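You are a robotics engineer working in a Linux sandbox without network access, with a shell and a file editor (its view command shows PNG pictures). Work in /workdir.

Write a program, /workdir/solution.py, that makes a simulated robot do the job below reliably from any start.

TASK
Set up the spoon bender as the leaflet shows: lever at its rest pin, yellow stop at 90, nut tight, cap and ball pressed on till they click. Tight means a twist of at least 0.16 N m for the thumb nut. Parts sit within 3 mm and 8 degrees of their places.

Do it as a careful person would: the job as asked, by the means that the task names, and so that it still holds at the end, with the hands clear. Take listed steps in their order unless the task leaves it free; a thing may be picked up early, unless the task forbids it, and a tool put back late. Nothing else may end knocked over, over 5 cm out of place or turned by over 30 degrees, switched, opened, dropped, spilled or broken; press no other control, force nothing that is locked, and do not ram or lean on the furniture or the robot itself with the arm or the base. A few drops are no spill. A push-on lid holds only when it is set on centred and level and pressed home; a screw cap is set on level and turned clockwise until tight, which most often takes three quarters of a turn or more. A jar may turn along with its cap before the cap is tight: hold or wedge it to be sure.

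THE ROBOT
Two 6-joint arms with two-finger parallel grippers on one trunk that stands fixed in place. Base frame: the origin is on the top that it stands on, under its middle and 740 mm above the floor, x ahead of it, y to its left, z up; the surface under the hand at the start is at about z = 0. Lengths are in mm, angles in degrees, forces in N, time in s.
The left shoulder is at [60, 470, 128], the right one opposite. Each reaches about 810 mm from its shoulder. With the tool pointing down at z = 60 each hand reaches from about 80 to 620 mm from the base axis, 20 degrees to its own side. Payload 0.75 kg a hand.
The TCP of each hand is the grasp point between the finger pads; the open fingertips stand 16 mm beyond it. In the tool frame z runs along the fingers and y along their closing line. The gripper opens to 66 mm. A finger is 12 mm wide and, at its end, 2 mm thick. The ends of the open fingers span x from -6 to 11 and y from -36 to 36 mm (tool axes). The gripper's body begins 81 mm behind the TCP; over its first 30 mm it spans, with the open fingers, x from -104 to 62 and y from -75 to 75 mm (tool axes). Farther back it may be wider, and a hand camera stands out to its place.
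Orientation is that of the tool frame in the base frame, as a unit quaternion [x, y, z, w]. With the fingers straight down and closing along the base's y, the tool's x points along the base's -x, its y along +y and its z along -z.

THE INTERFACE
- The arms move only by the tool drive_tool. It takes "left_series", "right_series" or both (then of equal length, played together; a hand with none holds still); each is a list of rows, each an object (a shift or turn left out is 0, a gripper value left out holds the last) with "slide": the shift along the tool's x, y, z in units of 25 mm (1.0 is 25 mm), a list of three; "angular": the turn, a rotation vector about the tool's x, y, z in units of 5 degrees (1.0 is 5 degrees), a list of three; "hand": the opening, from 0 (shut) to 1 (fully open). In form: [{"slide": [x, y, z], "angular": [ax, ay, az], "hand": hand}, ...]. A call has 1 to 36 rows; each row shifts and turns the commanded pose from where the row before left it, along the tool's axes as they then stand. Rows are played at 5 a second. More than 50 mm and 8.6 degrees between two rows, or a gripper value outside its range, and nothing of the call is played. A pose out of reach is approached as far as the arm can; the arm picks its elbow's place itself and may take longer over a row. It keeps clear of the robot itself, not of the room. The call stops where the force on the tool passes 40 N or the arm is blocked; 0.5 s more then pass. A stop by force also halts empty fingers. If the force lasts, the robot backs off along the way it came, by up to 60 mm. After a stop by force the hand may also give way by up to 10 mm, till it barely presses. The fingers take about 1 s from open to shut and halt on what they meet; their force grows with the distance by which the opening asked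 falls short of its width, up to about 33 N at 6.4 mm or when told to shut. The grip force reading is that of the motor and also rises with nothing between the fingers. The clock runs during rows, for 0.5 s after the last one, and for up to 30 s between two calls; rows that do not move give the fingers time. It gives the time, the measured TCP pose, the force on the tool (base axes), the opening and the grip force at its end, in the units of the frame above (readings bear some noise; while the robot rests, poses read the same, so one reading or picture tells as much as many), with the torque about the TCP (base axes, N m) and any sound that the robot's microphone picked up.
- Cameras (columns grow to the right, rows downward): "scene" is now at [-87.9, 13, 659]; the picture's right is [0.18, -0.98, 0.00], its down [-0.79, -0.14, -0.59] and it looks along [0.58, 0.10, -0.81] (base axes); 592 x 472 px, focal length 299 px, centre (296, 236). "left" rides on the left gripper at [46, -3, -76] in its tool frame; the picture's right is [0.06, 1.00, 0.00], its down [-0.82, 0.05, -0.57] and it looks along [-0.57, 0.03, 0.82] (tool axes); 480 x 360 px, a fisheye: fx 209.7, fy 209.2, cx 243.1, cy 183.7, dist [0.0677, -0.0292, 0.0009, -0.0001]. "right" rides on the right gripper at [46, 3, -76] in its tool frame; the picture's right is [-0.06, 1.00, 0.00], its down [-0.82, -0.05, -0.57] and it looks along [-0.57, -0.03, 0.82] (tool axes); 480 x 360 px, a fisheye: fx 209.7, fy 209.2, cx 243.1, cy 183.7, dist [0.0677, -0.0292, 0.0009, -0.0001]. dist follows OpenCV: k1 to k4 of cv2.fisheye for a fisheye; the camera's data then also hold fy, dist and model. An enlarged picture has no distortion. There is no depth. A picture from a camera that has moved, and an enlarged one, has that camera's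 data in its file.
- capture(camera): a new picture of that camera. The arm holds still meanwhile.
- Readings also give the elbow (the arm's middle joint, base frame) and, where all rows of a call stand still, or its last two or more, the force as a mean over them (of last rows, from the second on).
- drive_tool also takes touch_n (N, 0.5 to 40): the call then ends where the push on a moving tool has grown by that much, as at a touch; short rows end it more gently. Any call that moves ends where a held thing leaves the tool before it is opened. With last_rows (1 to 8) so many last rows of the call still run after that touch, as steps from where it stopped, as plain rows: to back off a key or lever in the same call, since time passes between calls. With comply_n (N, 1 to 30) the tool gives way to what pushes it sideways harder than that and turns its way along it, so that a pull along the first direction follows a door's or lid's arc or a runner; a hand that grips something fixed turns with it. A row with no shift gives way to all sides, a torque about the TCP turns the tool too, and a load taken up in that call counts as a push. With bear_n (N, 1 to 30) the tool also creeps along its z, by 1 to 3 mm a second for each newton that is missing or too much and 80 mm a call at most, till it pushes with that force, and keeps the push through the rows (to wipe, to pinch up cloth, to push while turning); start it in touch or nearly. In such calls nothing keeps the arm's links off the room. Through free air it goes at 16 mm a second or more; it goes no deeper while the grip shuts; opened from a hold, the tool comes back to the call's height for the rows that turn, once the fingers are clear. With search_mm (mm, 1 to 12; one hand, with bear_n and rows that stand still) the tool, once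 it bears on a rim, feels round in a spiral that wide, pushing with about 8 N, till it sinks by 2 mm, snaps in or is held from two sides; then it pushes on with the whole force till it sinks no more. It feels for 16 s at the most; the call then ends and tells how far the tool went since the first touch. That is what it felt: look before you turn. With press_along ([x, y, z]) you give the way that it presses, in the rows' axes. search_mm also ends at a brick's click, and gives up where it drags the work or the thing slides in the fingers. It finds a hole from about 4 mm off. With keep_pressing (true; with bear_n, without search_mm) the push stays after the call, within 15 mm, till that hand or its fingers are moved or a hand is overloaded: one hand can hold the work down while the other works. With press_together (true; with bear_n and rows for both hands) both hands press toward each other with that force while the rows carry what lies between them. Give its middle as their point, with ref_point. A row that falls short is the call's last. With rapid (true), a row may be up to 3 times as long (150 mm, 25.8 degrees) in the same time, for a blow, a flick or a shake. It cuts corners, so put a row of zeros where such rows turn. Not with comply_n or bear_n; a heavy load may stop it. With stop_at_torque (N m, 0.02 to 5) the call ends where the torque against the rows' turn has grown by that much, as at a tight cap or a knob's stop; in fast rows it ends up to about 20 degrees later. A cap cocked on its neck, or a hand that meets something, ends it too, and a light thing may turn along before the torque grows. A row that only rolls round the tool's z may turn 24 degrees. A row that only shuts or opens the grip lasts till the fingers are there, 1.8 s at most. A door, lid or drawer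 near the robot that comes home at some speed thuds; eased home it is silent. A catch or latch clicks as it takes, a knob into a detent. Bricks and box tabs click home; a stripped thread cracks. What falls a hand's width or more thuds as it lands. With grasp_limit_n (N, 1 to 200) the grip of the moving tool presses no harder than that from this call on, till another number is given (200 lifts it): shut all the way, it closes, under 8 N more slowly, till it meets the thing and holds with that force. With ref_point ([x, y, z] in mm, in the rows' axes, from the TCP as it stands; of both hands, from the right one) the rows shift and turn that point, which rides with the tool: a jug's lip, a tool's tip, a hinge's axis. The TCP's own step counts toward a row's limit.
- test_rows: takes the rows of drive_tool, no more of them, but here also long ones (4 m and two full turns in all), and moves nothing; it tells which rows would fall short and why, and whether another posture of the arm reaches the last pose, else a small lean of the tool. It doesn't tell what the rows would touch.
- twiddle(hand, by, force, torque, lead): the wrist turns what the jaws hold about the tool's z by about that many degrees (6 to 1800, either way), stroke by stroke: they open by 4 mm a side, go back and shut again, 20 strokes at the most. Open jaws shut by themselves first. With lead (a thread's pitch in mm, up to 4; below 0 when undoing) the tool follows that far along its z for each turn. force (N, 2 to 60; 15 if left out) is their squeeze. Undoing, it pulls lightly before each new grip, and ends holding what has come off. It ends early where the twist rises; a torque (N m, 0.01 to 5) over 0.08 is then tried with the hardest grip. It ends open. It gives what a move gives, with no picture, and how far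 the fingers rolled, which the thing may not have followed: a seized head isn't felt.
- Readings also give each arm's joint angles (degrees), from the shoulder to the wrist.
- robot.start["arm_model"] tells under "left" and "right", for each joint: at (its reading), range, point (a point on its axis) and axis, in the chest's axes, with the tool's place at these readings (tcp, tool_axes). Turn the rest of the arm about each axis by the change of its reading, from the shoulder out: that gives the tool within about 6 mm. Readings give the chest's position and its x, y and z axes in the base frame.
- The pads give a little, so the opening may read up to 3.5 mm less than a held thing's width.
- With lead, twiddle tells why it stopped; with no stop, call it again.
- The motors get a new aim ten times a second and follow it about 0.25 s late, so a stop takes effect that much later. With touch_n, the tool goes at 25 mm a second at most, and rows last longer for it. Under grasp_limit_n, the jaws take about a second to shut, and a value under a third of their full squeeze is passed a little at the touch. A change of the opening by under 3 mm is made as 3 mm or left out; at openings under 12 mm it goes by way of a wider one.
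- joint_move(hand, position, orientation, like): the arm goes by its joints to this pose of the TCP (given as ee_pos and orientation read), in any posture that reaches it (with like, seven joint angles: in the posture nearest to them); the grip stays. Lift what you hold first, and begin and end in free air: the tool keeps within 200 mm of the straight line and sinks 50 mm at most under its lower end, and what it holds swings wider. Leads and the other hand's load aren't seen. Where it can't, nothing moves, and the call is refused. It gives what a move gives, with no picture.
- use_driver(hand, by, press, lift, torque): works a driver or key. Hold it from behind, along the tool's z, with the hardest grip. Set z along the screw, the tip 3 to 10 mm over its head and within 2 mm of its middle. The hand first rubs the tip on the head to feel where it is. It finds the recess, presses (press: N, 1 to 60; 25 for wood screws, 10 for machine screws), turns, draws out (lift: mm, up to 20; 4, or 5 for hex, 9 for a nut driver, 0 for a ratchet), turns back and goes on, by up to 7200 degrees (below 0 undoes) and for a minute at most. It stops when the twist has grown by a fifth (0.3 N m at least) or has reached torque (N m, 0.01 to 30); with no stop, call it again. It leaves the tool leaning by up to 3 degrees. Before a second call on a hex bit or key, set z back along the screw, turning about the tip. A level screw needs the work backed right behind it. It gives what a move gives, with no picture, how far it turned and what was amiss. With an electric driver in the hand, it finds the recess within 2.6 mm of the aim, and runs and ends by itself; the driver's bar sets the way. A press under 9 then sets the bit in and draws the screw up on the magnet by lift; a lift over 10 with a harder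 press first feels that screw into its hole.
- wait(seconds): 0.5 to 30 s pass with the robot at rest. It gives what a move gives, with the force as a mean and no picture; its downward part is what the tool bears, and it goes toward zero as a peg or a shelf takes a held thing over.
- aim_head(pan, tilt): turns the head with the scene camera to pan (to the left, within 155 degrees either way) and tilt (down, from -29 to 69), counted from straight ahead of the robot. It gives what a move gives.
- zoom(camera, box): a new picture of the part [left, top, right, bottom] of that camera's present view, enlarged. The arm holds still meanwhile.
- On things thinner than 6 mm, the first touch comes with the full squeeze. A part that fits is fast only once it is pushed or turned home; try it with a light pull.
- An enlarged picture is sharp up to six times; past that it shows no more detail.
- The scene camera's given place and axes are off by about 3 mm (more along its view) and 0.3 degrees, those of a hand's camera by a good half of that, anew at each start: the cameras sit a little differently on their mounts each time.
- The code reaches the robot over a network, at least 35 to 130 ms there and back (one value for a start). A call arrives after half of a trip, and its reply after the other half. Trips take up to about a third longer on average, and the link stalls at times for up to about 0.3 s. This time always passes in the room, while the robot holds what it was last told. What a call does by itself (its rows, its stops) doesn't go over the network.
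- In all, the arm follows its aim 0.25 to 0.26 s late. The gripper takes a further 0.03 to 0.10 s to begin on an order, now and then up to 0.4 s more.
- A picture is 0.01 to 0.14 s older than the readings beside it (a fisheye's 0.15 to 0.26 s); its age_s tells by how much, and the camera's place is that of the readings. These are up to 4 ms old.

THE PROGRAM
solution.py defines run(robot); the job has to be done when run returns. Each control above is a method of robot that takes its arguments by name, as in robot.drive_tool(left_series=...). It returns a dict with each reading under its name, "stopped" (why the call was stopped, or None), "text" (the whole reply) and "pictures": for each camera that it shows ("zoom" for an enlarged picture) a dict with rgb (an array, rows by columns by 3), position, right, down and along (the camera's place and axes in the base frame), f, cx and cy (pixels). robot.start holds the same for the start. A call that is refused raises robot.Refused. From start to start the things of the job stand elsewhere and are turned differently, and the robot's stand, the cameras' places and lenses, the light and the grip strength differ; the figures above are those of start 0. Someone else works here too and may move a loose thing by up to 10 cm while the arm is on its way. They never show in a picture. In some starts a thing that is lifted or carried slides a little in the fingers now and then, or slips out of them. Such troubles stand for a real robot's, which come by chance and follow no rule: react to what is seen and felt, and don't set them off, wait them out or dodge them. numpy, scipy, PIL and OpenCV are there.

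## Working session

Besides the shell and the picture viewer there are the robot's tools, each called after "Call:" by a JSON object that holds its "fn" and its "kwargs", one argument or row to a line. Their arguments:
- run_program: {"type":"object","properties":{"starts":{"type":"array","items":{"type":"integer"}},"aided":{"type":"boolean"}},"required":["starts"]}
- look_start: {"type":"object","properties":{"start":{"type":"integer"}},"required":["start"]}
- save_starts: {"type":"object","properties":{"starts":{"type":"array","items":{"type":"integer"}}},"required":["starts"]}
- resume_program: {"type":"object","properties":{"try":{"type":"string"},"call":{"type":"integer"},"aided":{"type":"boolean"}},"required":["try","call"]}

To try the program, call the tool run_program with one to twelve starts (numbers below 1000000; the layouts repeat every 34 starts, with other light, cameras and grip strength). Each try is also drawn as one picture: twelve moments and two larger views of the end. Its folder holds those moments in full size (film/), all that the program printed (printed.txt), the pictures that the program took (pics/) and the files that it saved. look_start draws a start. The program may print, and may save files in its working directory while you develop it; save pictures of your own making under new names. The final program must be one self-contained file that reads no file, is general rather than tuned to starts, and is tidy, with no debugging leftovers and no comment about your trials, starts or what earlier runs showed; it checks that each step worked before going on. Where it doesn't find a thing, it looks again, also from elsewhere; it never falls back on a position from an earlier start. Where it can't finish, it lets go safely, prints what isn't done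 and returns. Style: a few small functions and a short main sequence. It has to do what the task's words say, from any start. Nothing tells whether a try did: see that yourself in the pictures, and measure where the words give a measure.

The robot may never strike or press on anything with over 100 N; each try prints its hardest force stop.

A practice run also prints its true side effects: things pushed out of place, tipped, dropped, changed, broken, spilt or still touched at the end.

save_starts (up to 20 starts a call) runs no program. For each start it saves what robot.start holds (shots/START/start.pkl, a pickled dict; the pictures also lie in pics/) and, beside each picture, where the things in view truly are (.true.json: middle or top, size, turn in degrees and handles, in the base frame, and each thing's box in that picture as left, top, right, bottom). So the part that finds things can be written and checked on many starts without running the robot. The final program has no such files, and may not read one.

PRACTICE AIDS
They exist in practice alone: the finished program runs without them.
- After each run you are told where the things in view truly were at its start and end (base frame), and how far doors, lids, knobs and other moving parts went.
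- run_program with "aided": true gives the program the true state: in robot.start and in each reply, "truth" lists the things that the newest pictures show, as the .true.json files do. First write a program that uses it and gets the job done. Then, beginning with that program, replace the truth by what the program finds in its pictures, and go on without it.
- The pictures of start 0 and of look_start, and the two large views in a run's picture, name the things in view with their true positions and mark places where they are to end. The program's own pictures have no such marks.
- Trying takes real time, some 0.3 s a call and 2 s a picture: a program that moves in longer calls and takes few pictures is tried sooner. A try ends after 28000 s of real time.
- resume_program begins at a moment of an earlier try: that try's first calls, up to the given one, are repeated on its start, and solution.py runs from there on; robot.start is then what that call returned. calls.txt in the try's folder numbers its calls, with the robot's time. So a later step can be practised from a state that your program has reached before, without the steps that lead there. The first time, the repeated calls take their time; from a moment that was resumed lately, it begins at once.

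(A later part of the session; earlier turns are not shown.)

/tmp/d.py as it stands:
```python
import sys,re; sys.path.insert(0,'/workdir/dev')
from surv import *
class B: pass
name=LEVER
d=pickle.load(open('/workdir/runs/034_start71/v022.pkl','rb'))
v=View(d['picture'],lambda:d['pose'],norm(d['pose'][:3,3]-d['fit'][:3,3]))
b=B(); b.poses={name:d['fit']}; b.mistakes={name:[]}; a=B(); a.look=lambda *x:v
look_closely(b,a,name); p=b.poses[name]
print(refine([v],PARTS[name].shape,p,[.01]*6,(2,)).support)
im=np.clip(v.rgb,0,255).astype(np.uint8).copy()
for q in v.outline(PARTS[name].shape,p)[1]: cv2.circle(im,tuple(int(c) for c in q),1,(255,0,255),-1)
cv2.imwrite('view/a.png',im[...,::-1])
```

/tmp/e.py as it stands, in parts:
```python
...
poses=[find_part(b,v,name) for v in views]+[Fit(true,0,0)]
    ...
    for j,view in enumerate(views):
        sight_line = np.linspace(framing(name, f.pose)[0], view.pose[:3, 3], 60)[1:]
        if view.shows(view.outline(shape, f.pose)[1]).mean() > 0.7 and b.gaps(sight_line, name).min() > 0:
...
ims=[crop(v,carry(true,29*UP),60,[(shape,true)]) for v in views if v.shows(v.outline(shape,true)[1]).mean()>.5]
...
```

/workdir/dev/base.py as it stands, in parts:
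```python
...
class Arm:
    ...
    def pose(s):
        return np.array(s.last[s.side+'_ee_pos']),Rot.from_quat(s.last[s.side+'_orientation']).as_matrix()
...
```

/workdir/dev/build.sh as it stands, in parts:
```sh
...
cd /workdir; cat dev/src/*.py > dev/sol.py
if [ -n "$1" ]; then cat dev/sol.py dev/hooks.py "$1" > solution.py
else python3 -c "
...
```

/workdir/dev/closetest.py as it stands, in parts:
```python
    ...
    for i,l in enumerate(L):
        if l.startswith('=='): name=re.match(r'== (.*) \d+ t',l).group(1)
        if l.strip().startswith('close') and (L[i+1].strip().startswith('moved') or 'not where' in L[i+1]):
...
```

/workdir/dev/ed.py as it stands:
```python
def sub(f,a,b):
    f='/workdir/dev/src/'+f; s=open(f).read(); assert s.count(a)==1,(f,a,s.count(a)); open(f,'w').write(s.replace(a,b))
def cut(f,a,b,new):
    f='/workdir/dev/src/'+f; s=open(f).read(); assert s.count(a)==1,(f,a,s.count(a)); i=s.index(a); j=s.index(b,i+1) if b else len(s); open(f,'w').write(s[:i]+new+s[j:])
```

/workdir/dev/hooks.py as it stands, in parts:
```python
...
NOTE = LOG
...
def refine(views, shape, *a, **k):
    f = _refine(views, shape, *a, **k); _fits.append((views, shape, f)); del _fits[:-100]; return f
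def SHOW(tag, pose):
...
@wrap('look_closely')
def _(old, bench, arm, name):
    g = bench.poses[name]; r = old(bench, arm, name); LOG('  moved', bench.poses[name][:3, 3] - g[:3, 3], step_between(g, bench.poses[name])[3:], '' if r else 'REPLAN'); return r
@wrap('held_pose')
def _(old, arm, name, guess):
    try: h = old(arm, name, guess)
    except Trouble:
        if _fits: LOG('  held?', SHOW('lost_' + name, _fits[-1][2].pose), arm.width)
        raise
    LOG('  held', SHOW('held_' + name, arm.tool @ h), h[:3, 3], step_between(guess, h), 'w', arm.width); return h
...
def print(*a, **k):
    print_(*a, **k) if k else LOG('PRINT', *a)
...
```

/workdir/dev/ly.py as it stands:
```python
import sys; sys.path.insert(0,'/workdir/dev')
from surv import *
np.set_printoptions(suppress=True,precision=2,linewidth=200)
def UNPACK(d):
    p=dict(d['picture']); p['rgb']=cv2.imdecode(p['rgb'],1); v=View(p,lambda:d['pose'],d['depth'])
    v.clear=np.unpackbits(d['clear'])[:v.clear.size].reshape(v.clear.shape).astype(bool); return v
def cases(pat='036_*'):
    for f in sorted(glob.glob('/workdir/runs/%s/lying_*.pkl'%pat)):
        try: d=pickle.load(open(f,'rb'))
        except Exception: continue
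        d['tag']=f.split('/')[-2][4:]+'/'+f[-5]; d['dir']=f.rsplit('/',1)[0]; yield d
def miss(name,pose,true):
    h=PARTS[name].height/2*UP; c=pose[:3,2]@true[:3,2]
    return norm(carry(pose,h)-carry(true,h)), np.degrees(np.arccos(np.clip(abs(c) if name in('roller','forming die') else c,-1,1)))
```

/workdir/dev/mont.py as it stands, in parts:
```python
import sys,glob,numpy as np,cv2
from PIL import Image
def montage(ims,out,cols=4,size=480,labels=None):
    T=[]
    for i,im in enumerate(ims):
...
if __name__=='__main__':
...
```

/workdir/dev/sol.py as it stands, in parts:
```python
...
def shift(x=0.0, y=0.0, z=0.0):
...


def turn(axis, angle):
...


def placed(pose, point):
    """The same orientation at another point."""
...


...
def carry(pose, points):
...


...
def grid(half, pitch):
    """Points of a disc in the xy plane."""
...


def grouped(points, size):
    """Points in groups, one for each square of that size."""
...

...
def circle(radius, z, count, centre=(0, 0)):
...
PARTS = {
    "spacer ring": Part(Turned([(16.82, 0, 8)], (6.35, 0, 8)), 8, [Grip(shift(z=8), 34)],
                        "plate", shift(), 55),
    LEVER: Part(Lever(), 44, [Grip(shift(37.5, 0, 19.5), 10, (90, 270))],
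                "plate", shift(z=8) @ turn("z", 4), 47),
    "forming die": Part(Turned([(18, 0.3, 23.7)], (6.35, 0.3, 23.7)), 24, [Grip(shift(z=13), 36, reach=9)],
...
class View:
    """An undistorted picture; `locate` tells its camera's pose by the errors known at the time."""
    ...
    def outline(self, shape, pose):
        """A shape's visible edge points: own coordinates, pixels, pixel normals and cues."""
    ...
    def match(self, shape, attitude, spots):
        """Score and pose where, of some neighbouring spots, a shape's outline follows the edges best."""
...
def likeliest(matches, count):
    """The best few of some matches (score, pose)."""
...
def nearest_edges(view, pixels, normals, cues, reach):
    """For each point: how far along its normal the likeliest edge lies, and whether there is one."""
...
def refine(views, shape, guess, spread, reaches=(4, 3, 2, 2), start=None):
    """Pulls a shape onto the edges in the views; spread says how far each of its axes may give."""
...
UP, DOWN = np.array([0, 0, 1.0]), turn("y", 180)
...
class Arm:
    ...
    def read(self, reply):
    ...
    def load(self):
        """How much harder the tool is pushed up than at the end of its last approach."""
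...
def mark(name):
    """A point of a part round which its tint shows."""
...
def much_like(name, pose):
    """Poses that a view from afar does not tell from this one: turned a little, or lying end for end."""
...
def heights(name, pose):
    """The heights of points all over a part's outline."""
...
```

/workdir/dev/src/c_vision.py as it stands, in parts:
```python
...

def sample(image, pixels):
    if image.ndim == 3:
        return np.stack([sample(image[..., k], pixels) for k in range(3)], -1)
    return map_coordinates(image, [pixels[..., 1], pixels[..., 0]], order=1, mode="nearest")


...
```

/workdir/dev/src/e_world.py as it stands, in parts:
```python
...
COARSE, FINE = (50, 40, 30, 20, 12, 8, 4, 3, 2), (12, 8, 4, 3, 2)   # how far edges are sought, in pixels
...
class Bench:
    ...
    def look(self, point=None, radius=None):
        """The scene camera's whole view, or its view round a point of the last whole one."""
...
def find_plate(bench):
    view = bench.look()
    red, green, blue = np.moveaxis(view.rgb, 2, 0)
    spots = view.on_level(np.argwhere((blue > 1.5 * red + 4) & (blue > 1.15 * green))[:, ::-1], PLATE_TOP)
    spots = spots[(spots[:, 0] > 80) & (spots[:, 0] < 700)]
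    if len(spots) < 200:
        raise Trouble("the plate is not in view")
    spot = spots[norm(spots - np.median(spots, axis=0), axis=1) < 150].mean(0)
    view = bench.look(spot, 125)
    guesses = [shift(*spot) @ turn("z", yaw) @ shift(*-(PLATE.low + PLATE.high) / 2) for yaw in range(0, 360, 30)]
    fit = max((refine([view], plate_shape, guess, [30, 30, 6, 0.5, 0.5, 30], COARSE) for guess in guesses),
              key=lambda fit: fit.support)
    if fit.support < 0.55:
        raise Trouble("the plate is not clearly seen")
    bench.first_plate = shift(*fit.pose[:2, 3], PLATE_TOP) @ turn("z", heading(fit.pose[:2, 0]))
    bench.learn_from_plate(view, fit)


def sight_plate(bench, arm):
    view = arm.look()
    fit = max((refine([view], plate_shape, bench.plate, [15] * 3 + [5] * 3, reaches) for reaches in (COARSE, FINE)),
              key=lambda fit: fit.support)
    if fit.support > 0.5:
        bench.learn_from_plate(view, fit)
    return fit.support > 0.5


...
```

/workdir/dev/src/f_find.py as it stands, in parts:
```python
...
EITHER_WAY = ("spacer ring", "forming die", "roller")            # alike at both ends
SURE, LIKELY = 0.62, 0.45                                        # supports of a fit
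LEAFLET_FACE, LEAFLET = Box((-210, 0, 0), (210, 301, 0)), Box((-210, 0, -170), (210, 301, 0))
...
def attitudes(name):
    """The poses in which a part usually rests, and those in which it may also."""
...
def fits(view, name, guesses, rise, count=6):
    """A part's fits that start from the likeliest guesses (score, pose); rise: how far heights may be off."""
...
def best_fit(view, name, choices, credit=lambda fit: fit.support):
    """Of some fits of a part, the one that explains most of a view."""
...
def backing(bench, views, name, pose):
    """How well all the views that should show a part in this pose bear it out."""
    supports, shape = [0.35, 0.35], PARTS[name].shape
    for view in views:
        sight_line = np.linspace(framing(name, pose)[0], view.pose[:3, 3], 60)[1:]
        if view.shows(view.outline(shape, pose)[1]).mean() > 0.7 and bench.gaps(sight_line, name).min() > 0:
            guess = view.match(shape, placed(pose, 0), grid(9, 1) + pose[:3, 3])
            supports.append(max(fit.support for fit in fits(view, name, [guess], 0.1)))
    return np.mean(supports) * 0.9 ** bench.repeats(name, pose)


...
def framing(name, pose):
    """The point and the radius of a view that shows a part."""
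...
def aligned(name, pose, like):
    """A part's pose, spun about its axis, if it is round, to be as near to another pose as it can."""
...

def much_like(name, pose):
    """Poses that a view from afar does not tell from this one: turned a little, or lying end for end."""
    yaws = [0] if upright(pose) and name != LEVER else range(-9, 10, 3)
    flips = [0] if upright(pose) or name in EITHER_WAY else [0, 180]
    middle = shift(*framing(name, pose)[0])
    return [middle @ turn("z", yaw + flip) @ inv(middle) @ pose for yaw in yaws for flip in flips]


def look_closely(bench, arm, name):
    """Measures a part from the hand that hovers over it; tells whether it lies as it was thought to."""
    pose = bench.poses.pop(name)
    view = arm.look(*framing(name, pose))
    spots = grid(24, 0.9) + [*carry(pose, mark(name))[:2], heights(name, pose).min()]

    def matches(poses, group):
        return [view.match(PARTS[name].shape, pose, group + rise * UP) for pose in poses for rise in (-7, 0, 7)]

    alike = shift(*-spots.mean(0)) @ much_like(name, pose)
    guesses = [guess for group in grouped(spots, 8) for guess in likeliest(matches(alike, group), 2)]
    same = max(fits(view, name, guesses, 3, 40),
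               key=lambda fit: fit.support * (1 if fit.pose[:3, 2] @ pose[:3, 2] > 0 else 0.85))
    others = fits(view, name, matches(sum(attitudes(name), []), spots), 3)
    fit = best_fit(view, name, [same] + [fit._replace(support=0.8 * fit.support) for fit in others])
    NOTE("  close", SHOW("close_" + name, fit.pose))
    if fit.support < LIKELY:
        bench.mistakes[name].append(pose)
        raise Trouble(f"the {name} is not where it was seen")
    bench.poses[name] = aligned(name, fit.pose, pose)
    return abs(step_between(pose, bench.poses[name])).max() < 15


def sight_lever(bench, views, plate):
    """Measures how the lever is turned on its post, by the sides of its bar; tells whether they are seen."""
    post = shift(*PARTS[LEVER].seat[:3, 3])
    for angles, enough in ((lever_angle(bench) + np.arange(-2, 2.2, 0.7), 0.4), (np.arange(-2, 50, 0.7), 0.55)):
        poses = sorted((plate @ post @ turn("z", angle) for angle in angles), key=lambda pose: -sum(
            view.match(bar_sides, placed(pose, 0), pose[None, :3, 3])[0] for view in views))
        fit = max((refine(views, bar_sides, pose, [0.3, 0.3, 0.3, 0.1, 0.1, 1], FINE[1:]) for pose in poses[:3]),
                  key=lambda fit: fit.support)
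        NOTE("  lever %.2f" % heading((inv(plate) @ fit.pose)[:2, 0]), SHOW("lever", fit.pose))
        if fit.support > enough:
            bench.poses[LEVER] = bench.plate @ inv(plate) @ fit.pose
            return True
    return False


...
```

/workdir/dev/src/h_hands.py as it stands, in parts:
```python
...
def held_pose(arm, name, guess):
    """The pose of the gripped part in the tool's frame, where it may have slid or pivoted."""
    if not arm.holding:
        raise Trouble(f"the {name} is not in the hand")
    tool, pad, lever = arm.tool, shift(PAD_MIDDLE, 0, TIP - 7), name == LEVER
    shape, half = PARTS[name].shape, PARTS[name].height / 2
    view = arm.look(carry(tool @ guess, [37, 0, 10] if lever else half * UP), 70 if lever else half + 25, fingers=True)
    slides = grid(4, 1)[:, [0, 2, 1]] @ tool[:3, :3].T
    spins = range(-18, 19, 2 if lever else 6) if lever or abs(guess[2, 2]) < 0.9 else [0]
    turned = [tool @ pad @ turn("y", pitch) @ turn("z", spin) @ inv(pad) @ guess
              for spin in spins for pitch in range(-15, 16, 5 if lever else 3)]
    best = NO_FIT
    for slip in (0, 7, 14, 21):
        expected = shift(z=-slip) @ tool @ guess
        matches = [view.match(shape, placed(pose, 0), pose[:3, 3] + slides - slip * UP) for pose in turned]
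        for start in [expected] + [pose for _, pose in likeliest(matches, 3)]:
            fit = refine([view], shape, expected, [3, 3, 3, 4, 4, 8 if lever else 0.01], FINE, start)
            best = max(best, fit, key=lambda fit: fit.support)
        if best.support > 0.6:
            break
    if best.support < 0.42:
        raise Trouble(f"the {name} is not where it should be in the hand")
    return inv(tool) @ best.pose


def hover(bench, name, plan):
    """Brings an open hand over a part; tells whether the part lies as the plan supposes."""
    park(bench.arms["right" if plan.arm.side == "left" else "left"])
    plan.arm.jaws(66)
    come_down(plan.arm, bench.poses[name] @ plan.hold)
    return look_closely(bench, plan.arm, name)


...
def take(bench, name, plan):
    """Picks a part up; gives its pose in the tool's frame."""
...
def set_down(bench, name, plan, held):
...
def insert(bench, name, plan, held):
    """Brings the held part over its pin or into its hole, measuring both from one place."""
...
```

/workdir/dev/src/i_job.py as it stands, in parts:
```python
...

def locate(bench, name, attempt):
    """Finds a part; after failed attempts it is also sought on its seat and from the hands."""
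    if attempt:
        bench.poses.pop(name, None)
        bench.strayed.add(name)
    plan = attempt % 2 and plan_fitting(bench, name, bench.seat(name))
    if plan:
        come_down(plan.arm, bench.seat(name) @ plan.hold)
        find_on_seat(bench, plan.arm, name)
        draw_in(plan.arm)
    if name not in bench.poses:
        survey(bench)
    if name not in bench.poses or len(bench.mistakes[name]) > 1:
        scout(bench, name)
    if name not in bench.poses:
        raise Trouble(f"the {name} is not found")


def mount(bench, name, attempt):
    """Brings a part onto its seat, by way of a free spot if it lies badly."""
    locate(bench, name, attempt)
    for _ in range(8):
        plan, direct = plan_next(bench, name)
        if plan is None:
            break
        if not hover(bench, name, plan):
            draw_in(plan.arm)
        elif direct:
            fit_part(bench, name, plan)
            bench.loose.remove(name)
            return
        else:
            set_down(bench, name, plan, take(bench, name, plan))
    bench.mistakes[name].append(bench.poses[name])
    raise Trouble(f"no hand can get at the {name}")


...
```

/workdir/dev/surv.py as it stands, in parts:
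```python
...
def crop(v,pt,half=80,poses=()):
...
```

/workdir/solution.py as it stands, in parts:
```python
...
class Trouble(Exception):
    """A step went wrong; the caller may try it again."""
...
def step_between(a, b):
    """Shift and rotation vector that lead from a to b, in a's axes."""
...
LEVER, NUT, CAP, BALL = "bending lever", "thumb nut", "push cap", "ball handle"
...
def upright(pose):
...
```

View /workdir/view/a.png

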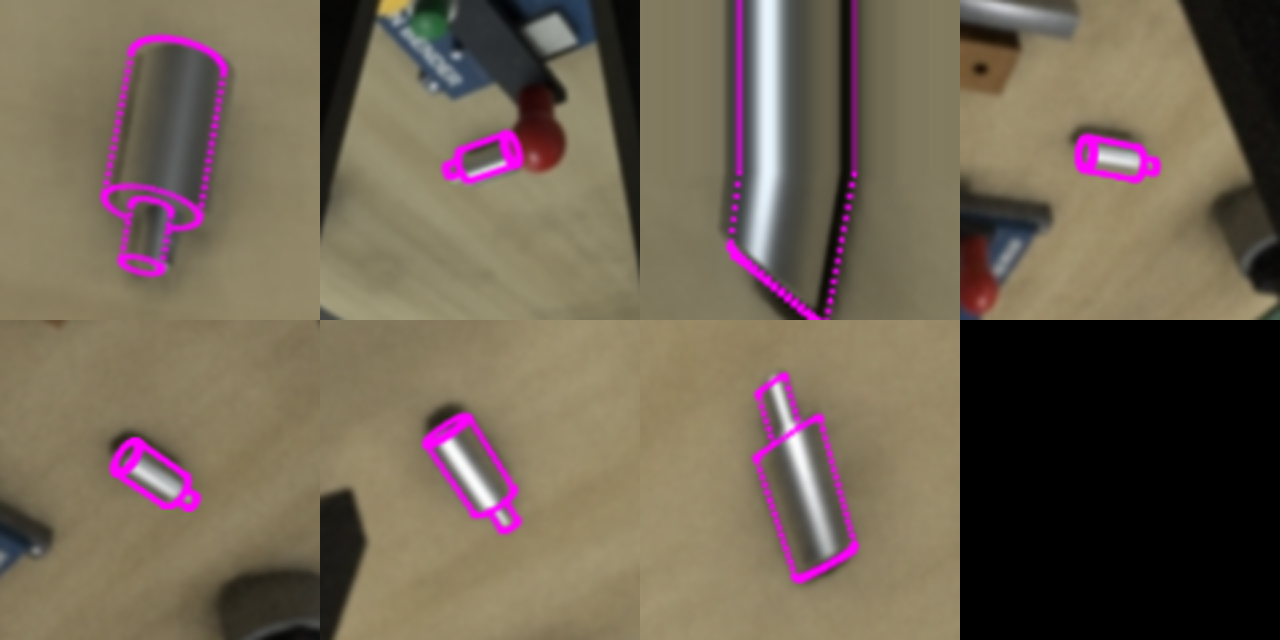

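```bash
cd /workdir; export OMP_NUM_THREADS=1 OPENBLAS_NUM_THREADS=1
python3 - <<'EOF'
import sys; sys.path.insert(0,'dev')
from ed import *
f='f_find.py'
sub(f,"view.pose[:3, 3], 60)[1:]","view.pose[:3, 3], 60)[1:20]")
sub(f,'SURE, LIKELY = 0.62, 0.45                                        # supports of a fit','SURE, LIKELY, FAINT = 0.62, 0.45, 0.35                           # supports of a fit')
sub(f,'def look_closely(bench, arm, name):','def look_closely(bench, arm, name, enough=LIKELY):')
sub(f,'''    if fit.support < LIKELY:
        bench.mistakes''','''    if fit.support < enough:
        bench.mistakes''')
f='h_hands.py'
sub(f,'def hover(bench, name, plan):','def hover(bench, name, plan, enough):')
sub(f,'return look_closely(bench, plan.arm, name)','return look_closely(bench, plan.arm, name, enough)')
f='i_job.py'
sub(f,'''    locate(bench, name, attempt)
    for _''','''    locate(bench, name, attempt)
    enough = LIKELY
    for _''')
sub(f,'hover(bench, name, plan):','hover(bench, name, plan, enough):')
sub(f,'''            set_down(bench, name, plan, take(bench, name, plan))
''','''            set_down(bench, name, plan, take(bench, name, plan))
            enough = FAINT       # a part that the hand has put down is believed on less
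''')
s=open('dev/hooks.py').read()
s=s.replace("""def _(old, bench, arm, name):
    g = bench.poses[name]; r = old(bench, arm, name);""","""def _(old, bench, arm, name, *a):
    g = bench.poses[name]; r = old(bench, arm, name, *a);""")
open('dev/hooks.py','w').write(s)
EOF
dev/build.sh; python3 dev/lint.py
sed -i 's/np.linspace(framing(name, f.pose)\[0\], view.pose\[:3, 3\], 60)\[1:\]/np.linspace(framing(name, f.pose)[0], view.pose[:3, 3], 60)[1:20]/' /tmp/e.py; python3 /tmp/e.py
cat > /tmp/f.py <<'EOF'
import sys; sys.path.insert(0,'/workdir/dev')
from ly import *
name='tall stop'; shape=PARTS[name].shape
true=shift(152,-51.5,12)@turn('z',-1)@turn('y',90); ims=[]
for k in (95,151):
    d=pickle.load(open('/workdir/runs/037_start24/v%03d.pkl'%k,'rb'))
    v=View(d['picture'],lambda:d['pose'],norm(d['pose'][:3,3]-d['fit'][:3,3]))
    print(k,carry(d['fit'],29*UP),d['fit'][:3,2])
    for g in (true,shift(z=3)@true,shift(z=-3)@true):
        sc,p=v.match(shape,placed(g,0),grid(9,.5)+g[:3,3])
        for f in fits(v,name,[(sc,p)],.5): print('  ',round(sc,1),carry(f.pose,29*UP),f.support)
    ims.append(crop(v,carry(d['fit'],29*UP),130)); ims.append(crop(v,carry(d['fit'],29*UP),130,[(shape,f.pose)]))
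cv2.imwrite('view/a.png',np.hstack(ims)[...,::-1])
EOF
python3 /tmp/f.py
```

```text
unused def run
undefined set() lines 1490
[180. -55.  12.] [ 1.   -0.01 -0.  ] 0.66 0.55 0:0.66 4:0.60 7:0.71 9:0.61 11:0.61 12:0.55
[663. 433.  12.] [ 0.12 -0.99  0.  ] 0.44 0.38 1:0.49 2:0.34
[ 304. -155.   12.] [-0.96  0.27  0.  ] 0.61 0.37 0:0.21 2:0.57 6:0.33 7:0.42 9:0.40 10:0.34 11:0.34 12:0.38
[621. 491.  28.] [-0. -0.  1.] 0.55 0.28 0:0.10 2:0.06 3:0.39 5:0.40
[382. 248.  28.] [0. 0. 1.] 0.60 0.34 0:0.10 2:0.36 3:0.48 4:0.57 5:0.14
[666. 542.  12.] [-0.55  0.83 -0.  ] 0.64 0.36 0:0.27 3:0.45
[ 327. -228.   12.] [-1. -0. -0.] 0.70 0.40 0:0.30 7:0.41 8:0.35 9:0.40 10:0.40 11:0.50 12:0.56
[312.  25.  28.] [ 0. -0.  1.] 0.58 0.34 2:0.23 5:0.28 6:0.09 7:0.63 11:0.46 12:0.33
[ 319. -309.   12.] [ 0.01 -1.   -0.  ] 0.59 0.37 0:0.25 7:0.29 8:0.60 9:0.41
[ 293. -190.   12.] [-0.02 -1.   -0.01] 0.71 0.47 0:0.29 2:0.53 6:0.50 7:0.37 9:0.71 10:0.59 11:0.39 12:0.60
[ 417. -188.   12.] [-0.05 -1.    0.  ] 0.61 0.40 0:0.29 2:0.44 7:0.43 8:0.22 9:0.45 10:0.65 12:0.41
[ 270. -224.   12.] [-1.   -0.02 -0.  ] 0.67 0.49 0:0.47 7:0.55 9:0.47 10:0.51 11:0.66 12:0.59
[651. -34.  12.] [ 0.01 -1.   -0.01] 0.99 0.35 
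[181. -52.  12.] [ 1.   -0.02  0.  ] 0.00 0.55 0:0.66 4:0.59 7:0.67 9:0.61 11:0.59 12:0.56
95 [183.04 -54.96  19.66] [ 1.   -0.01  0.  ]
   19.6 [184.67 -53.15  11.85] 0.33064516129032256
   19.6 [184.05 -55.71  12.01] 0.25806451612903225
   18.6 [183.87 -55.65  15.05] 0.28225806451612906
   18.6 [184.19 -55.39  14.94] 0.2661290322580645
   19.7 [184.39 -53.02   8.95] 0.3629032258064516
   19.7 [185.38 -54.68   8.98] 0.23387096774193547
151 [184.66 -54.11   5.79] [ 1.   -0.03  0.02]
   20.1 [183.84 -55.08  11.93] 0.31746031746031744
   20.1 [183.81 -55.07  11.99] 0.30158730158730157
   19.7 [183.43 -55.31  14.77] 0.30952380952380953
   19.7 [183.44 -55.67  14.87] 0.2926829268292683
   21.2 [184.29 -54.34   8.79] 0.3492063492063492
   21.2 [185.12 -54.66   8.74] 0.4126984126984127
```

View /workdir/view/a.png

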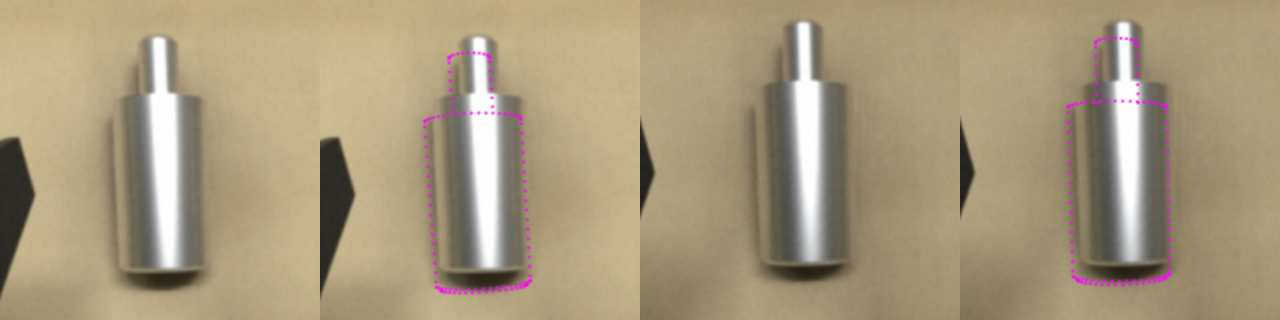

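```bash
cd /workdir; export OMP_NUM_THREADS=1 OPENBLAS_NUM_THREADS=1
cat > /tmp/f.py <<'EOF'
import sys; sys.path.insert(0,'/workdir/dev')
from ly import *
name='tall stop'; shape=PARTS[name].shape; ims=[]
for k in (95,151):
    d=pickle.load(open('/workdir/runs/037_start24/v%03d.pkl'%k,'rb'))
    v=View(d['picture'],lambda:d['pose'],norm(d['pose'][:3,3]-d['fit'][:3,3])); R=[]
    for x in np.arange(147,154,1.):
      for y in np.arange(-56,-49,1.):
        for z in (9,12,15):
          p=shift(x,y,z)@turn('z',-1)@turn('y',90)
          f=refine([v],shape,p,[1,1,1,1,.3,.01],(3,2,2)); R.append((f.support,f.pose))
    R=likeliest(R,4)
    for s,p in R: print(k,round(s,2),carry(p,29*UP))
    p=R[0][1]; pts,px,nr,cu=v.outline(shape,p); gap,found=nearest_edges(v,px,nr,cu,2)
    im=cv2.resize(np.clip(v.rgb,0,255).astype(np.uint8),None,fx=3,fy=3,interpolation=cv2.INTER_CUBIC)
    for q,g,fo in zip(px,gap,found): cv2.circle(im,tuple(int(c) for c in q*3+1),2,(0,255,0) if fo and abs(g)<1 else (255,255,0) if fo else (255,0,0),-1)
    c=(px.mean(0)*3).astype(int); ims.append(im[c[1]-400:c[1]+340,c[0]-250:c[0]+250])
cv2.imwrite('view/a.png',np.hstack(ims)[...,::-1])
EOF
python3 /tmp/f.py
```

```text
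95 0.65 [180.74 -52.85   8.03]
95 0.65 [180.75 -52.85   8.04]
95 0.65 [180.73 -52.89   8.1 ]
95 0.65 [180.74 -52.89   8.12]
151 0.59 [180.75 -52.78   8.85]
151 0.59 [180.75 -52.76   8.84]
151 0.59 [180.76 -52.78   8.85]
151 0.59 [180.76 -52.76   8.84]
```

View /workdir/view/a.png

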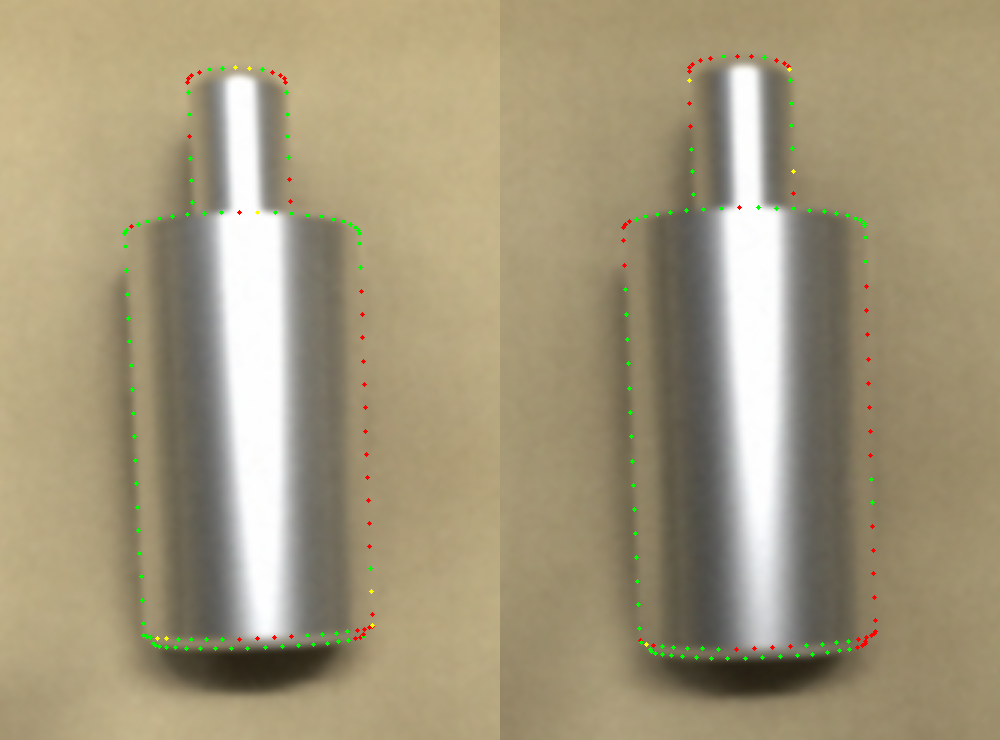

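```bash
cd /workdir; export OMP_NUM_THREADS=1 OPENBLAS_NUM_THREADS=1
cat > /tmp/g.py <<'EOF'
import sys; sys.path.insert(0,'/workdir/dev')
from ly import *
par=int(sys.argv[1]); T=[]
for k in (95,151):
    d=pickle.load(open('/workdir/runs/037_start24/v%03d.pkl'%k,'rb'))
    v=View(d['picture'],lambda:d['pose'],norm(d['pose'][:3,3]-d['fit'][:3,3]))
    true=shift(152,-51.5,12)@turn('z',-1)@turn('y',90)
    for g in (shift(151,-50,12)@turn('y',90), shift(154,-54,12)@turn('z',2)@turn('y',90), shift(148,-47,12)@turn('z',-3)@turn('y',90)):
        T.append(('v%d'%k,'tall stop',lambda v=v:v,g,true))
for d in cases():
    for j,c in enumerate(d['close']): T.append((d['tag']+'#%d'%j,d['name'],lambda c=c:UNPACK(c),d['goal'],d['true']))
out={}
for tag,name,mk,pose,true in T[par::2]:
    view=mk(); shape=PARTS[name].shape
    spots = grid(24, 0.9) + [*carry(pose, mark(name))[:2], heights(name, pose).min()]
    alike = shift(*-spots.mean(0)) @ much_like(name, pose)
    def matches(poses, group, rises=(-7,0,7)):
        return [view.match(shape, pose, group + rise * UP) for pose in poses for rise in rises]
    key=lambda fit: fit.support * (1 if fit.pose[:3, 2] @ pose[:3, 2] > 0 else 0.85)
    row={}
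    def rec(k,f,t): row[k]=(f.support,*miss(name,f.pose,true),time.time()-t)
    t=time.time(); G=[g for group in grouped(spots, 8) for g in likeliest(matches(alike, group), 2)]
    A=max(fits(view,name,G,3,40),key=key); rec('8x2',A,t)
    near=[(0,shift(*s)@shift(z=(pose-A.pose)[2,3]+r)@A.pose) for s in grid(6,3) for r in (-4,3)]
    B=max([A,*fits(view,name,near,3,99)],key=key); rec('+polish',B,t)
    t=time.time(); G=[g for group in grouped(spots, 4) for g in likeliest(matches(alike, group), 1)]
    A=max(fits(view,name,G,3,40),key=key); rec('4x1',A,t)
    out[tag+str(pose[0,3])]=(name,row)
pickle.dump(out,open('/tmp/g%d.pkl'%par,'wb'))
EOF
(timeout 570 python3 /tmp/g.py 0 & timeout 570 python3 /tmp/g.py 1; wait)
cat > /tmp/g2.py <<'EOF'
import pickle,numpy as np
D={**pickle.load(open('/tmp/g0.pkl','rb')),**pickle.load(open('/tmp/g1.pkl','rb'))}
for t,(n,r) in sorted(D.items()):
    S=[x[0] for x in r.values()]
    if np.ptp(S)>.04 or min(S)<.5: print('%-18s %-11s'%(t[:18],n),' | '.join('%.2f %4.1f %3.0f'%x[:3] for x in r.values()))
for k in r: print(k,np.mean([r[k] for n,r in D.values()],0).round(3))
EOF
python3 /tmp/g2.py
```

```text
start24/0#2117.784 tall stop   0.63  4.0   1 | 0.64  4.4   1 | 0.56  2.7   1
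start24/3#3137.916 roller      0.87  4.9   1 | 0.94  4.5   1 | 0.81  4.9   1
start24/4#0424.5   tall stop   0.70  1.1   0 | 0.75  1.6   0 | 0.70  1.1   0
start35/2#2407.916 forming die 0.53  5.1   3 | 0.61  3.3   3 | 0.79  2.7   0
start35/3#0167.916 roller      0.75  2.3   1 | 0.84  2.7   1 | 0.75  2.3   1
start35/3#3167.916 roller      0.82  3.5   1 | 0.93  3.7   1 | 0.72  4.3   1
start41/0#0144.964 tall stop   0.55 11.4   2 | 0.70  9.4   2 | 0.68  9.4   1
start41/0#2144.964 tall stop   0.54  4.7   3 | 0.77  3.1   1 | 0.53  3.8   4
start41/2#2176.0   forming die 0.75  5.6   2 | 0.78  5.5   2 | 0.72  5.5   2
start41/3#1164.0   roller      0.78  7.6   3 | 0.93  7.8   3 | 0.85  7.6   3
start41/3#3164.0   roller      0.67  7.1   5 | 0.90  6.6   5 | 0.60  6.8   4
start41/4#2125.5   tall stop   0.63 20.6 176 | 0.66 20.6 177 | 0.82  5.1   0
start41/4#3125.5   tall stop   0.65  7.9   2 | 0.69  6.9   1 | 0.65  7.9   2
start49/0#1125.5   tall stop   0.53  6.5   2 | 0.61  7.1   2 | 0.60  5.5   2
start49/0#3125.5   tall stop   0.65  3.9   3 | 0.73  3.9   4 | 0.67  3.8   3
start58/1#2417.251 tall stop   0.70  3.7 179 | 0.79  3.9 178 | 0.70  3.7 179
start58/3#0161.276 roller      0.68  2.6   2 | 0.75  2.7   3 | 0.68  2.6   2
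start58/3#2161.276 roller      0.80  2.6   1 | 0.80  2.6   1 | 0.53  9.4   3
start92/3#1146.0   roller      0.68  3.6   4 | 0.73  3.5   4 | 0.68  4.2   4
start92/3#3146.0   roller      0.95  2.1   1 | 0.96  1.8   1 | 0.90  2.0   1
v151148.0          tall stop   0.48  3.5   0 | 0.59  3.3   0 | 0.48  3.5   0
v151151.0          tall stop   0.38  8.8   0 | 0.59  3.3   0 | 0.48  7.7   0
v151154.0          tall stop   0.38  9.3   3 | 0.56  3.4   0 | 0.50  7.5   1
v95148.0           tall stop   0.53  6.8   3 | 0.65  4.4   0 | 0.55  6.9   3
v95151.0           tall stop   0.40  8.5   0 | 0.66  4.4   0 | 0.40  8.5   0
v95154.0           tall stop   0.60  6.5   0 | 0.66  4.4   0 | 0.65  4.2   0
8x2 [ 0.734  4.363 11.538  2.306]
+polish [ 0.769  4.109 11.437  2.956]
4x1 [0.738 4.163 9.438 4.527]
```

```bash
cd /workdir; export OMP_NUM_THREADS=1 OPENBLAS_NUM_THREADS=1
python3 - <<'EOF'
import sys; sys.path.insert(0,'dev')
from ed import *
f='f_find.py'
cut(f,'def much_like(','def sight_lever(','''def spots_round(name, pose):
    """The spots near the one on which a part rests."""
    return grid(24, 0.9) + [*carry(pose, mark(name))[:2], heights(name, pose).min()]


def matches_on(view, name, poses, spots):
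    """A part's best match on some spots for each pose, also higher and lower, as the camera's place is unsure."""
    return [view.match(PARTS[name].shape, pose, spots + rise * UP) for pose in poses for rise in (-7, 0, 7)]


def fit_near(view, name, pose):
    """A part's best fit near a pose; shadows and gleams mislead, so it is sought from many starts."""
    spots, yaws = spots_round(name, pose), [0] if upright(pose) and name != LEVER else range(-9, 10, 3)
    poses = [turn("z", yaw) @ shift(*-spots.mean(0)) @ pose for yaw in yaws]
    guesses = [guess for group in grouped(spots, 8) for guess in likeliest(matches_on(view, name, poses, group), 2)]
    best = clearest(fits(view, name, guesses, 3, 30))
    level = shift(z=(pose - best.pose)[2, 3]) @ best.pose
    guesses = [(0, shift(*step + rise * UP) @ level) for step in grid(6, 3) for rise in (-4, 3)]
    return clearest([best, *fits(view, name, guesses, 3, len(guesses))])


def look_closely(bench, arm, name, laid):
    """Measures a part from the hand that hovers over it; tells whether it lies as it was thought to.

    Unless a hand has just laid it there, it has to show well, and it may lie end for end.
    """
    pose = bench.poses.pop(name)
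    middle, radius = framing(name, pose)
    view = arm.look(middle, radius)
    ends = [0] if laid or upright(pose) or name in EITHER_WAY else [0, 180]
    same = clearest(fit_near(view, name, shift(*middle) @ turn("z", end) @ shift(*-middle) @ pose) for end in ends)
    others = fits(view, name, matches_on(view, name, sum(attitudes(name), []), spots_round(name, pose)), 3)
    fit = best_fit(view, name, [same] + [fit._replace(support=0.8 * fit.support) for fit in others])
    NOTE("  close", SHOW("close_" + name, fit.pose))
    if fit.support < (FAINT if laid else LIKELY):
        bench.mistakes[name].append(pose)
        raise Trouble(f"the {name} is not where it was seen")
    bench.poses[name] = aligned(name, fit.pose, pose)
    return abs(step_between(pose, bench.poses[name])).max() < 15


''')
sub(f,'supports.append(max(fit.support for fit in fits(view, name, [guess], 0.1)))','supports.append(clearest(fits(view, name, [guess], 0.1)).support)')
sub(f,'''        fit = max((refine(views, bar_sides, pose, [0.3, 0.3, 0.3, 0.1, 0.1, 1], FINE[1:]) for pose in poses[:3]),
                  key=lambda fit: fit.support)''','''        fit = clearest(refine(views, bar_sides, pose, [0.3, 0.3, 0.3, 0.1, 0.1, 1], FINE[1:]) for pose in poses[:3])''')
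sub('c_vision.py','''def sample(image''','''def clearest(choices):
    """Of some fits, the one with the most support."""
    return max(choices, key=lambda fit: fit.support)


def sample(image''')
f='e_world.py'
sub(f,'''    fit = max((refine([view], plate_shape, guess, [30, 30, 6, 0.5, 0.5, 30], COARSE) for guess in guesses),
              key=lambda fit: fit.support)''','''    fit = clearest(refine([view], plate_shape, guess, [30, 30, 6, 0.5, 0.5, 30], COARSE) for guess in guesses)''')
sub(f,'''    fit = max((refine([view], plate_shape, bench.plate, [15] * 3 + [5] * 3, reaches) for reaches in (COARSE, FINE)),
              key=lambda fit: fit.support)''','''    fit = clearest(refine([view], plate_shape, bench.plate, [15] * 3 + [5] * 3, reaches) for reaches in (COARSE, FINE))''')
f='h_hands.py'
sub(f,'best = max(best, fit, key=lambda fit: fit.support)','best = clearest([best, fit])')
sub(f,'def hover(bench, name, plan, enough):','def hover(bench, name, plan, laid):')
sub(f,'plan.arm, name, enough)','plan.arm, name, laid)')
f='i_job.py'
sub(f,'    enough = LIKELY\n','    laid = False\n')
sub(f,'plan, enough):','plan, laid):')
sub(f,'            enough = FAINT       # a part that the hand has put down is believed on less\n','            laid = True\n')
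s=open('dev/hooks.py').read(); s=s.replace('del _fits[:-100]','del _fits[:-260]'); open('dev/hooks.py','w').write(s)
EOF
dev/build.sh; python3 dev/lint.py; awk 'length>120' solution.py
sed -i 's/look_closely(b,a,name)/look_closely(b,a,name,False)/' /tmp/c.py dev/closetest.py /tmp/d.py
(timeout 560 python3 /tmp/c.py > /tmp/c.out 2>&1 &  timeout 560 python3 dev/closetest.py '037*' > /tmp/ct.out 2>&1; wait); cat /tmp/c.out /tmp/ct.out
```

```text
unused def run
undefined set() lines 1502
start24/0  tall stop     0.84( 3.2   1)  0.79( 4.0   0)  0.64( 4.9   1)  0.59( 2.7   1)
start24/1  tall stop     0.55( 2.2   1)  0.67( 4.9   1)  0.73( 2.8   1)  0.57( 1.7   1)
start24/3  roller        0.91( 3.0   1)  0.98( 4.5   1)  0.90( 3.5   1)  0.92( 4.8   1)
start24/4  tall stop     0.74( 1.7   0)  0.61( 2.0   0)  0.75( 0.7   0)  0.60( 2.9   1)
start35/0  tall stop     0.78( 2.9   0)  0.85( 3.0   1)  0.85( 3.2   1)  0.76( 4.1   1)
start35/1  tall stop     0.84( 1.6   0)  0.74( 3.9   1)  0.76( 2.6   0)  0.78( 5.5   3)
start35/2  forming die   0.77( 2.3   1)  0.79( 3.4   1)  0.62( 3.0   3)  0.81( 3.7   1)
start35/3  roller        0.84( 2.7   1)  0.90( 2.3   1)  0.90( 2.3   1)  0.88( 4.0   1)
start35/4  tall stop     0.83( 2.7   1)  0.80( 4.0   0)  0.60( 3.3   1)  0.78( 2.5   1)
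start41/0  tall stop     0.71( 9.4   2)  0.71( 7.0   1)  0.77( 3.1   1)  0.82( 3.6   1)
start41/1  tall stop     0.80( 7.4   0)  0.83( 6.4   1)  0.72( 7.3   0)  0.78( 6.7   1)
start41/2  forming die   0.85( 2.7   2)  0.83( 7.4   1)  0.76( 5.5   2)  0.84( 3.2   2)
start41/3  roller        0.83( 5.5   4)  0.93( 7.8   3)  0.89( 9.2   4)  0.91( 6.7   5)
start41/4  tall stop     0.76( 5.1   0)  0.82( 4.9   0)  0.82( 5.1   0)  0.70( 6.9   1)
start49/0  tall stop     0.76( 7.1   0)  0.68( 7.6   4)  0.70( 6.9   1)  0.64( 3.4   2)
start58/1  tall stop     0.76( 2.3 179)  0.74( 4.8 180)  0.77( 3.9 178)  0.81( 1.3 180)
start58/2  forming die   0.83( 4.1   2)  0.79( 2.4   1)  0.79( 2.8   1)  0.62( 3.2   1)
start58/3  roller        0.72( 2.7   3)  0.93( 3.7   1)  0.77( 2.6   1)  0.73( 2.6   0)
start92/2  forming die   0.66( 1.4   2)  0.58( 2.7   1)  0.97( 2.7   1)  0.89( 2.2   0)
start92/3  roller        0.74( 2.2   3)  0.72( 3.5   4)  0.96( 3.2   1)  0.96( 1.8   1)
7_start126 14 max t 11.1
v70 ball handle 0.87 [ 1.4  0.  -2.3  0.5  0.1 -0. ]
v87 angle stop 0.86 [-0.1 -0.4 -1.6  0.   0.1  0. ]
v97 tall stop 0.51 [ 1.   1.9  0.1 -0.4 -0.   0. ]
37_start24 18 max t 11.2
v40 thumb nut 0.63 [ 0.2  0.3  1.4  0.  -0.  -0. ]
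v95 tall stop 0.40 [ 8.5  2.2 -1.6  0.5 -0.1  0. ]
v114 tall stop 0.40 [   7.5    1.8   81.  -170.7   54.8   -0. ]
v131 tall stop 0.37 none
v151 tall stop 0.48 [-3.3 -1.1 -3.8 -1.   0.2 -0. ]
37_start54 15 max t 9.4

37_start57 14 max t 8.5
v40 thumb nut 0.57 [-0.4 -0.3 -1.3 -0.  -0.  -0. ]
v104 tall stop 0.78 [ 0.1  0.4  1.4  0.1 -0.  -0. ]
37_start58 14 max t 10.6

37_start92 16 max t 10.4
v59 push cap 0.21 [11.1 14.3  8.3  0.1  0.   0. ]
```

```bash
cd /workdir; export OMP_NUM_THREADS=1 OPENBLAS_NUM_THREADS=1
cat > /tmp/d.py <<'EOF'
import sys,re; sys.path.insert(0,'/workdir/dev')
from surv import *
class B: pass
ims=[]
for a in sys.argv[1:]:
    run,k,name=a.split(':')
    d=pickle.load(open('/workdir/runs/%s/v%03d.pkl'%(run,int(k)),'rb'))
    v=View(d['picture'],lambda:d['pose'],norm(d['pose'][:3,3]-d['fit'][:3,3]))
    b=B(); b.poses={name:d['fit']}; b.mistakes={name:[]}; a=B(); a.look=lambda *x:v
    try: look_closely(b,a,name,False); p=b.poses[name]
    except Trouble: p=d['fit']
    print(k,refine([v],PARTS[name].shape,p,[.01]*6,(2,)).support,p[:3,3],d['fit'][:3,3])
    im=np.clip(v.rgb,0,255).astype(np.uint8).copy()
    for q in v.outline(PARTS[name].shape,p)[1]: cv2.circle(im,tuple(int(c) for c in q),1,(255,0,255),-1)
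    ims.append(cv2.resize(im,(400,400)))
cv2.imwrite('view/a.png',np.hstack(ims)[...,::-1])
EOF
python3 /tmp/d.py "037_start24:114:tall stop" "037_start24:131:tall stop" "037_start92:58:push cap" "037_start92:59:push cap"; grep -A12 "== push cap 0" runs/037_start92/log.txt | cut -c1-200
```

```text
114 0.45454545454545453 [ 226.26803941 -238.37196866   -6.26103487] [ 307.16717793 -233.72428898    1.40597528]
131 0.3709677419354839 [ 444.22336555 -165.25903408    9.50744229] [ 444.22336555 -165.25903408    9.50744229]
58 0.890625 [ 209.41979582 -126.1890229    -3.5699327 ] [ 209.34499732 -126.24607603   -3.3652473 ]
59 0.9787234042553191 [ 245.20883439 -110.61297022   -2.34994541] [ 234.10004146 -124.94450433  -10.66093074]
== push cap 0 t 601.2
  close v58 sup 0.89
  moved [16.36 10.31 -3.36] [ 0.02 -0.04  0.  ] REPLAN
  close v59 sup 0.21
PRINT the push cap is not where it was seen
state 395 push cap
== push cap 1 t 604.9
  lever -0.61 v61 sup 0.97
  close v60 sup 0.40
  seat [ 4.18 -1.63  4.36 -0.01  0.    0.  ]
survey {'handle': (442, 92, 10, 80), 'cap': (247, -114, 0, 0), 'angle': (326, -121, -1, 0), 'stop': (345, -84, 12, 91)} 17992
  close v64 sup 0.89
  moved [-1.25  2.43 -2.99] [ 0.02 -0.03  0.  ] 
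```

View /workdir/view/a.png

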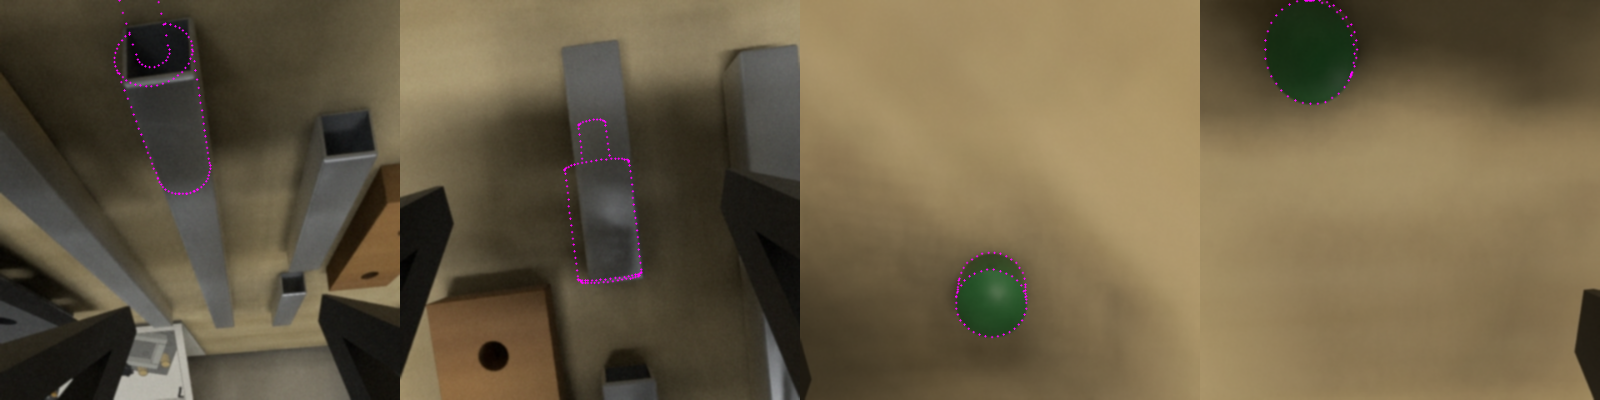

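```bash
cd /workdir; export OMP_NUM_THREADS=1 OPENBLAS_NUM_THREADS=1
cat > /tmp/h.py <<'EOF'
import sys,re; sys.path.insert(0,'/workdir/dev')
from plantest import *
class B: pass
par=int(sys.argv[1]); n=0
for r in sorted(glob.glob('/workdir/runs/0[23]*')):
    if not glob.glob(r+'/log.txt') or int(r.split('/')[-1][:3])<26: continue
    L=open(r+'/log.txt').read().split('\n')
    for i,l in enumerate(L[:-1]):
        if l.startswith('=='): name=re.match(r'== (.*) \d+ t',l).group(1)
        if l.strip().startswith('close') and (L[i+1].strip().startswith('moved') or 'not where' in L[i+1]) and 'sup' in l:
            sup=max(float(x.split()[-1]) for x in L[i-1:i+1] if x.strip().startswith('close') and x.split()[1]==l.split()[1])
            if not .25<sup<.62: continue
            n+=1
            if n%2!=par: continue
            k=int(l.split()[1][1:])
            try: d=pickle.load(open('%s/v%03d.pkl'%(r,k),'rb'))
            except Exception: continue
            v=View(d['picture'],lambda:d['pose'],norm(d['pose'][:3,3]-d['fit'][:3,3]))
            b=B(); b.poses={name:d['fit']}; b.mistakes={name:[]}; a=B(); a.look=lambda *x:v
            try: look_closely(b,a,name,False); p=b.poses[name]; s=refine([v],PARTS[name].shape,p,[.01]*6,(2,)).support
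            except Trouble: p=d['fit']; s=0
            im=np.clip(v.rgb,0,255).astype(np.uint8).copy()
            for q in v.outline(PARTS[name].shape,p)[1]: cv2.circle(im,tuple(int(c) for c in q),1,(255,0,255),-1)
            cv2.imwrite('/tmp/h/%.2f_%s_%d_%s.jpg'%(s,r[-11:].replace('/',''),k,name.split()[-1]),im[...,::-1])
            print(r[-11:],k,name,sup,'->','%.2f'%s,flush=True)
EOF
rm -rf /tmp/h; mkdir /tmp/h; (timeout 570 python3 /tmp/h.py 0 & timeout 570 python3 /tmp/h.py 1; wait) | sort -t'>' -k2 | cut -c1-70; python3 dev/mont.py view/m.png 6 260 $(ls /tmp/h/* | grep -v "/0.00" | head -24)
```

```text
/027_start9 22 bending lever 0.39 -> 0.00
027_start13 53 roller 0.38 -> 0.00
037_start24 131 tall stop 0.37 -> 0.00
037_start24 114 tall stop 0.4 -> 0.45
031_start36 22 bending lever 0.35 -> 0.48
037_start24 95 tall stop 0.4 -> 0.50
/027_start5 33 forming die 0.47 -> 0.55
/030_start0 248 angle stop 0.5 -> 0.56
/030_start1 223 tall stop 0.52 -> 0.56
/030_start0 231 angle stop 0.49 -> 0.57
/030_start1 163 angle stop 0.54 -> 0.57
37_start126 42 thumb nut 0.61 -> 0.57
031_start38 42 thumb nut 0.59 -> 0.58
/026_start8 94 angle stop 0.6 -> 0.59
/027_start5 38 forming die 0.52 -> 0.59
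026_start12 38 forming die 0.58 -> 0.59
027_start14 33 forming die 0.59 -> 0.59
034_start80 36 forming die 0.59 -> 0.59
037_start57 40 thumb nut 0.57 -> 0.59
028_start12 36 forming die 0.6 -> 0.60
037_start24 151 tall stop 0.48 -> 0.60
037_start24 33 forming die 0.6 -> 0.60
026_start10 95 angle stop 0.6 -> 0.61
/026_start8 104 tall stop 0.53 -> 0.62
/030_start1 208 tall stop 0.38 -> 0.62
37_start126 97 tall stop 0.51 -> 0.62
036_start49 36 tall stop 0.53 -> 0.66
/026_start5 187 push cap 0.36 -> 0.73
/030_start0 79 roller 0.6 -> 0.76
028_start12 101 ball handle 0.55 -> 0.78
/026_start5 157 push cap 0.43 -> 0.80
026_start12 108 ball handle 0.39 -> 0.81
034_start71 22 bending lever 0.44 -> 0.81
026_start12 91 ball handle 0.39 -> 0.83
028_start12 118 ball handle 0.42 -> 0.84
028_start12 133 ball handle 0.5 -> 0.85
/026_start6 66 ball handle 0.49 -> 0.89
```

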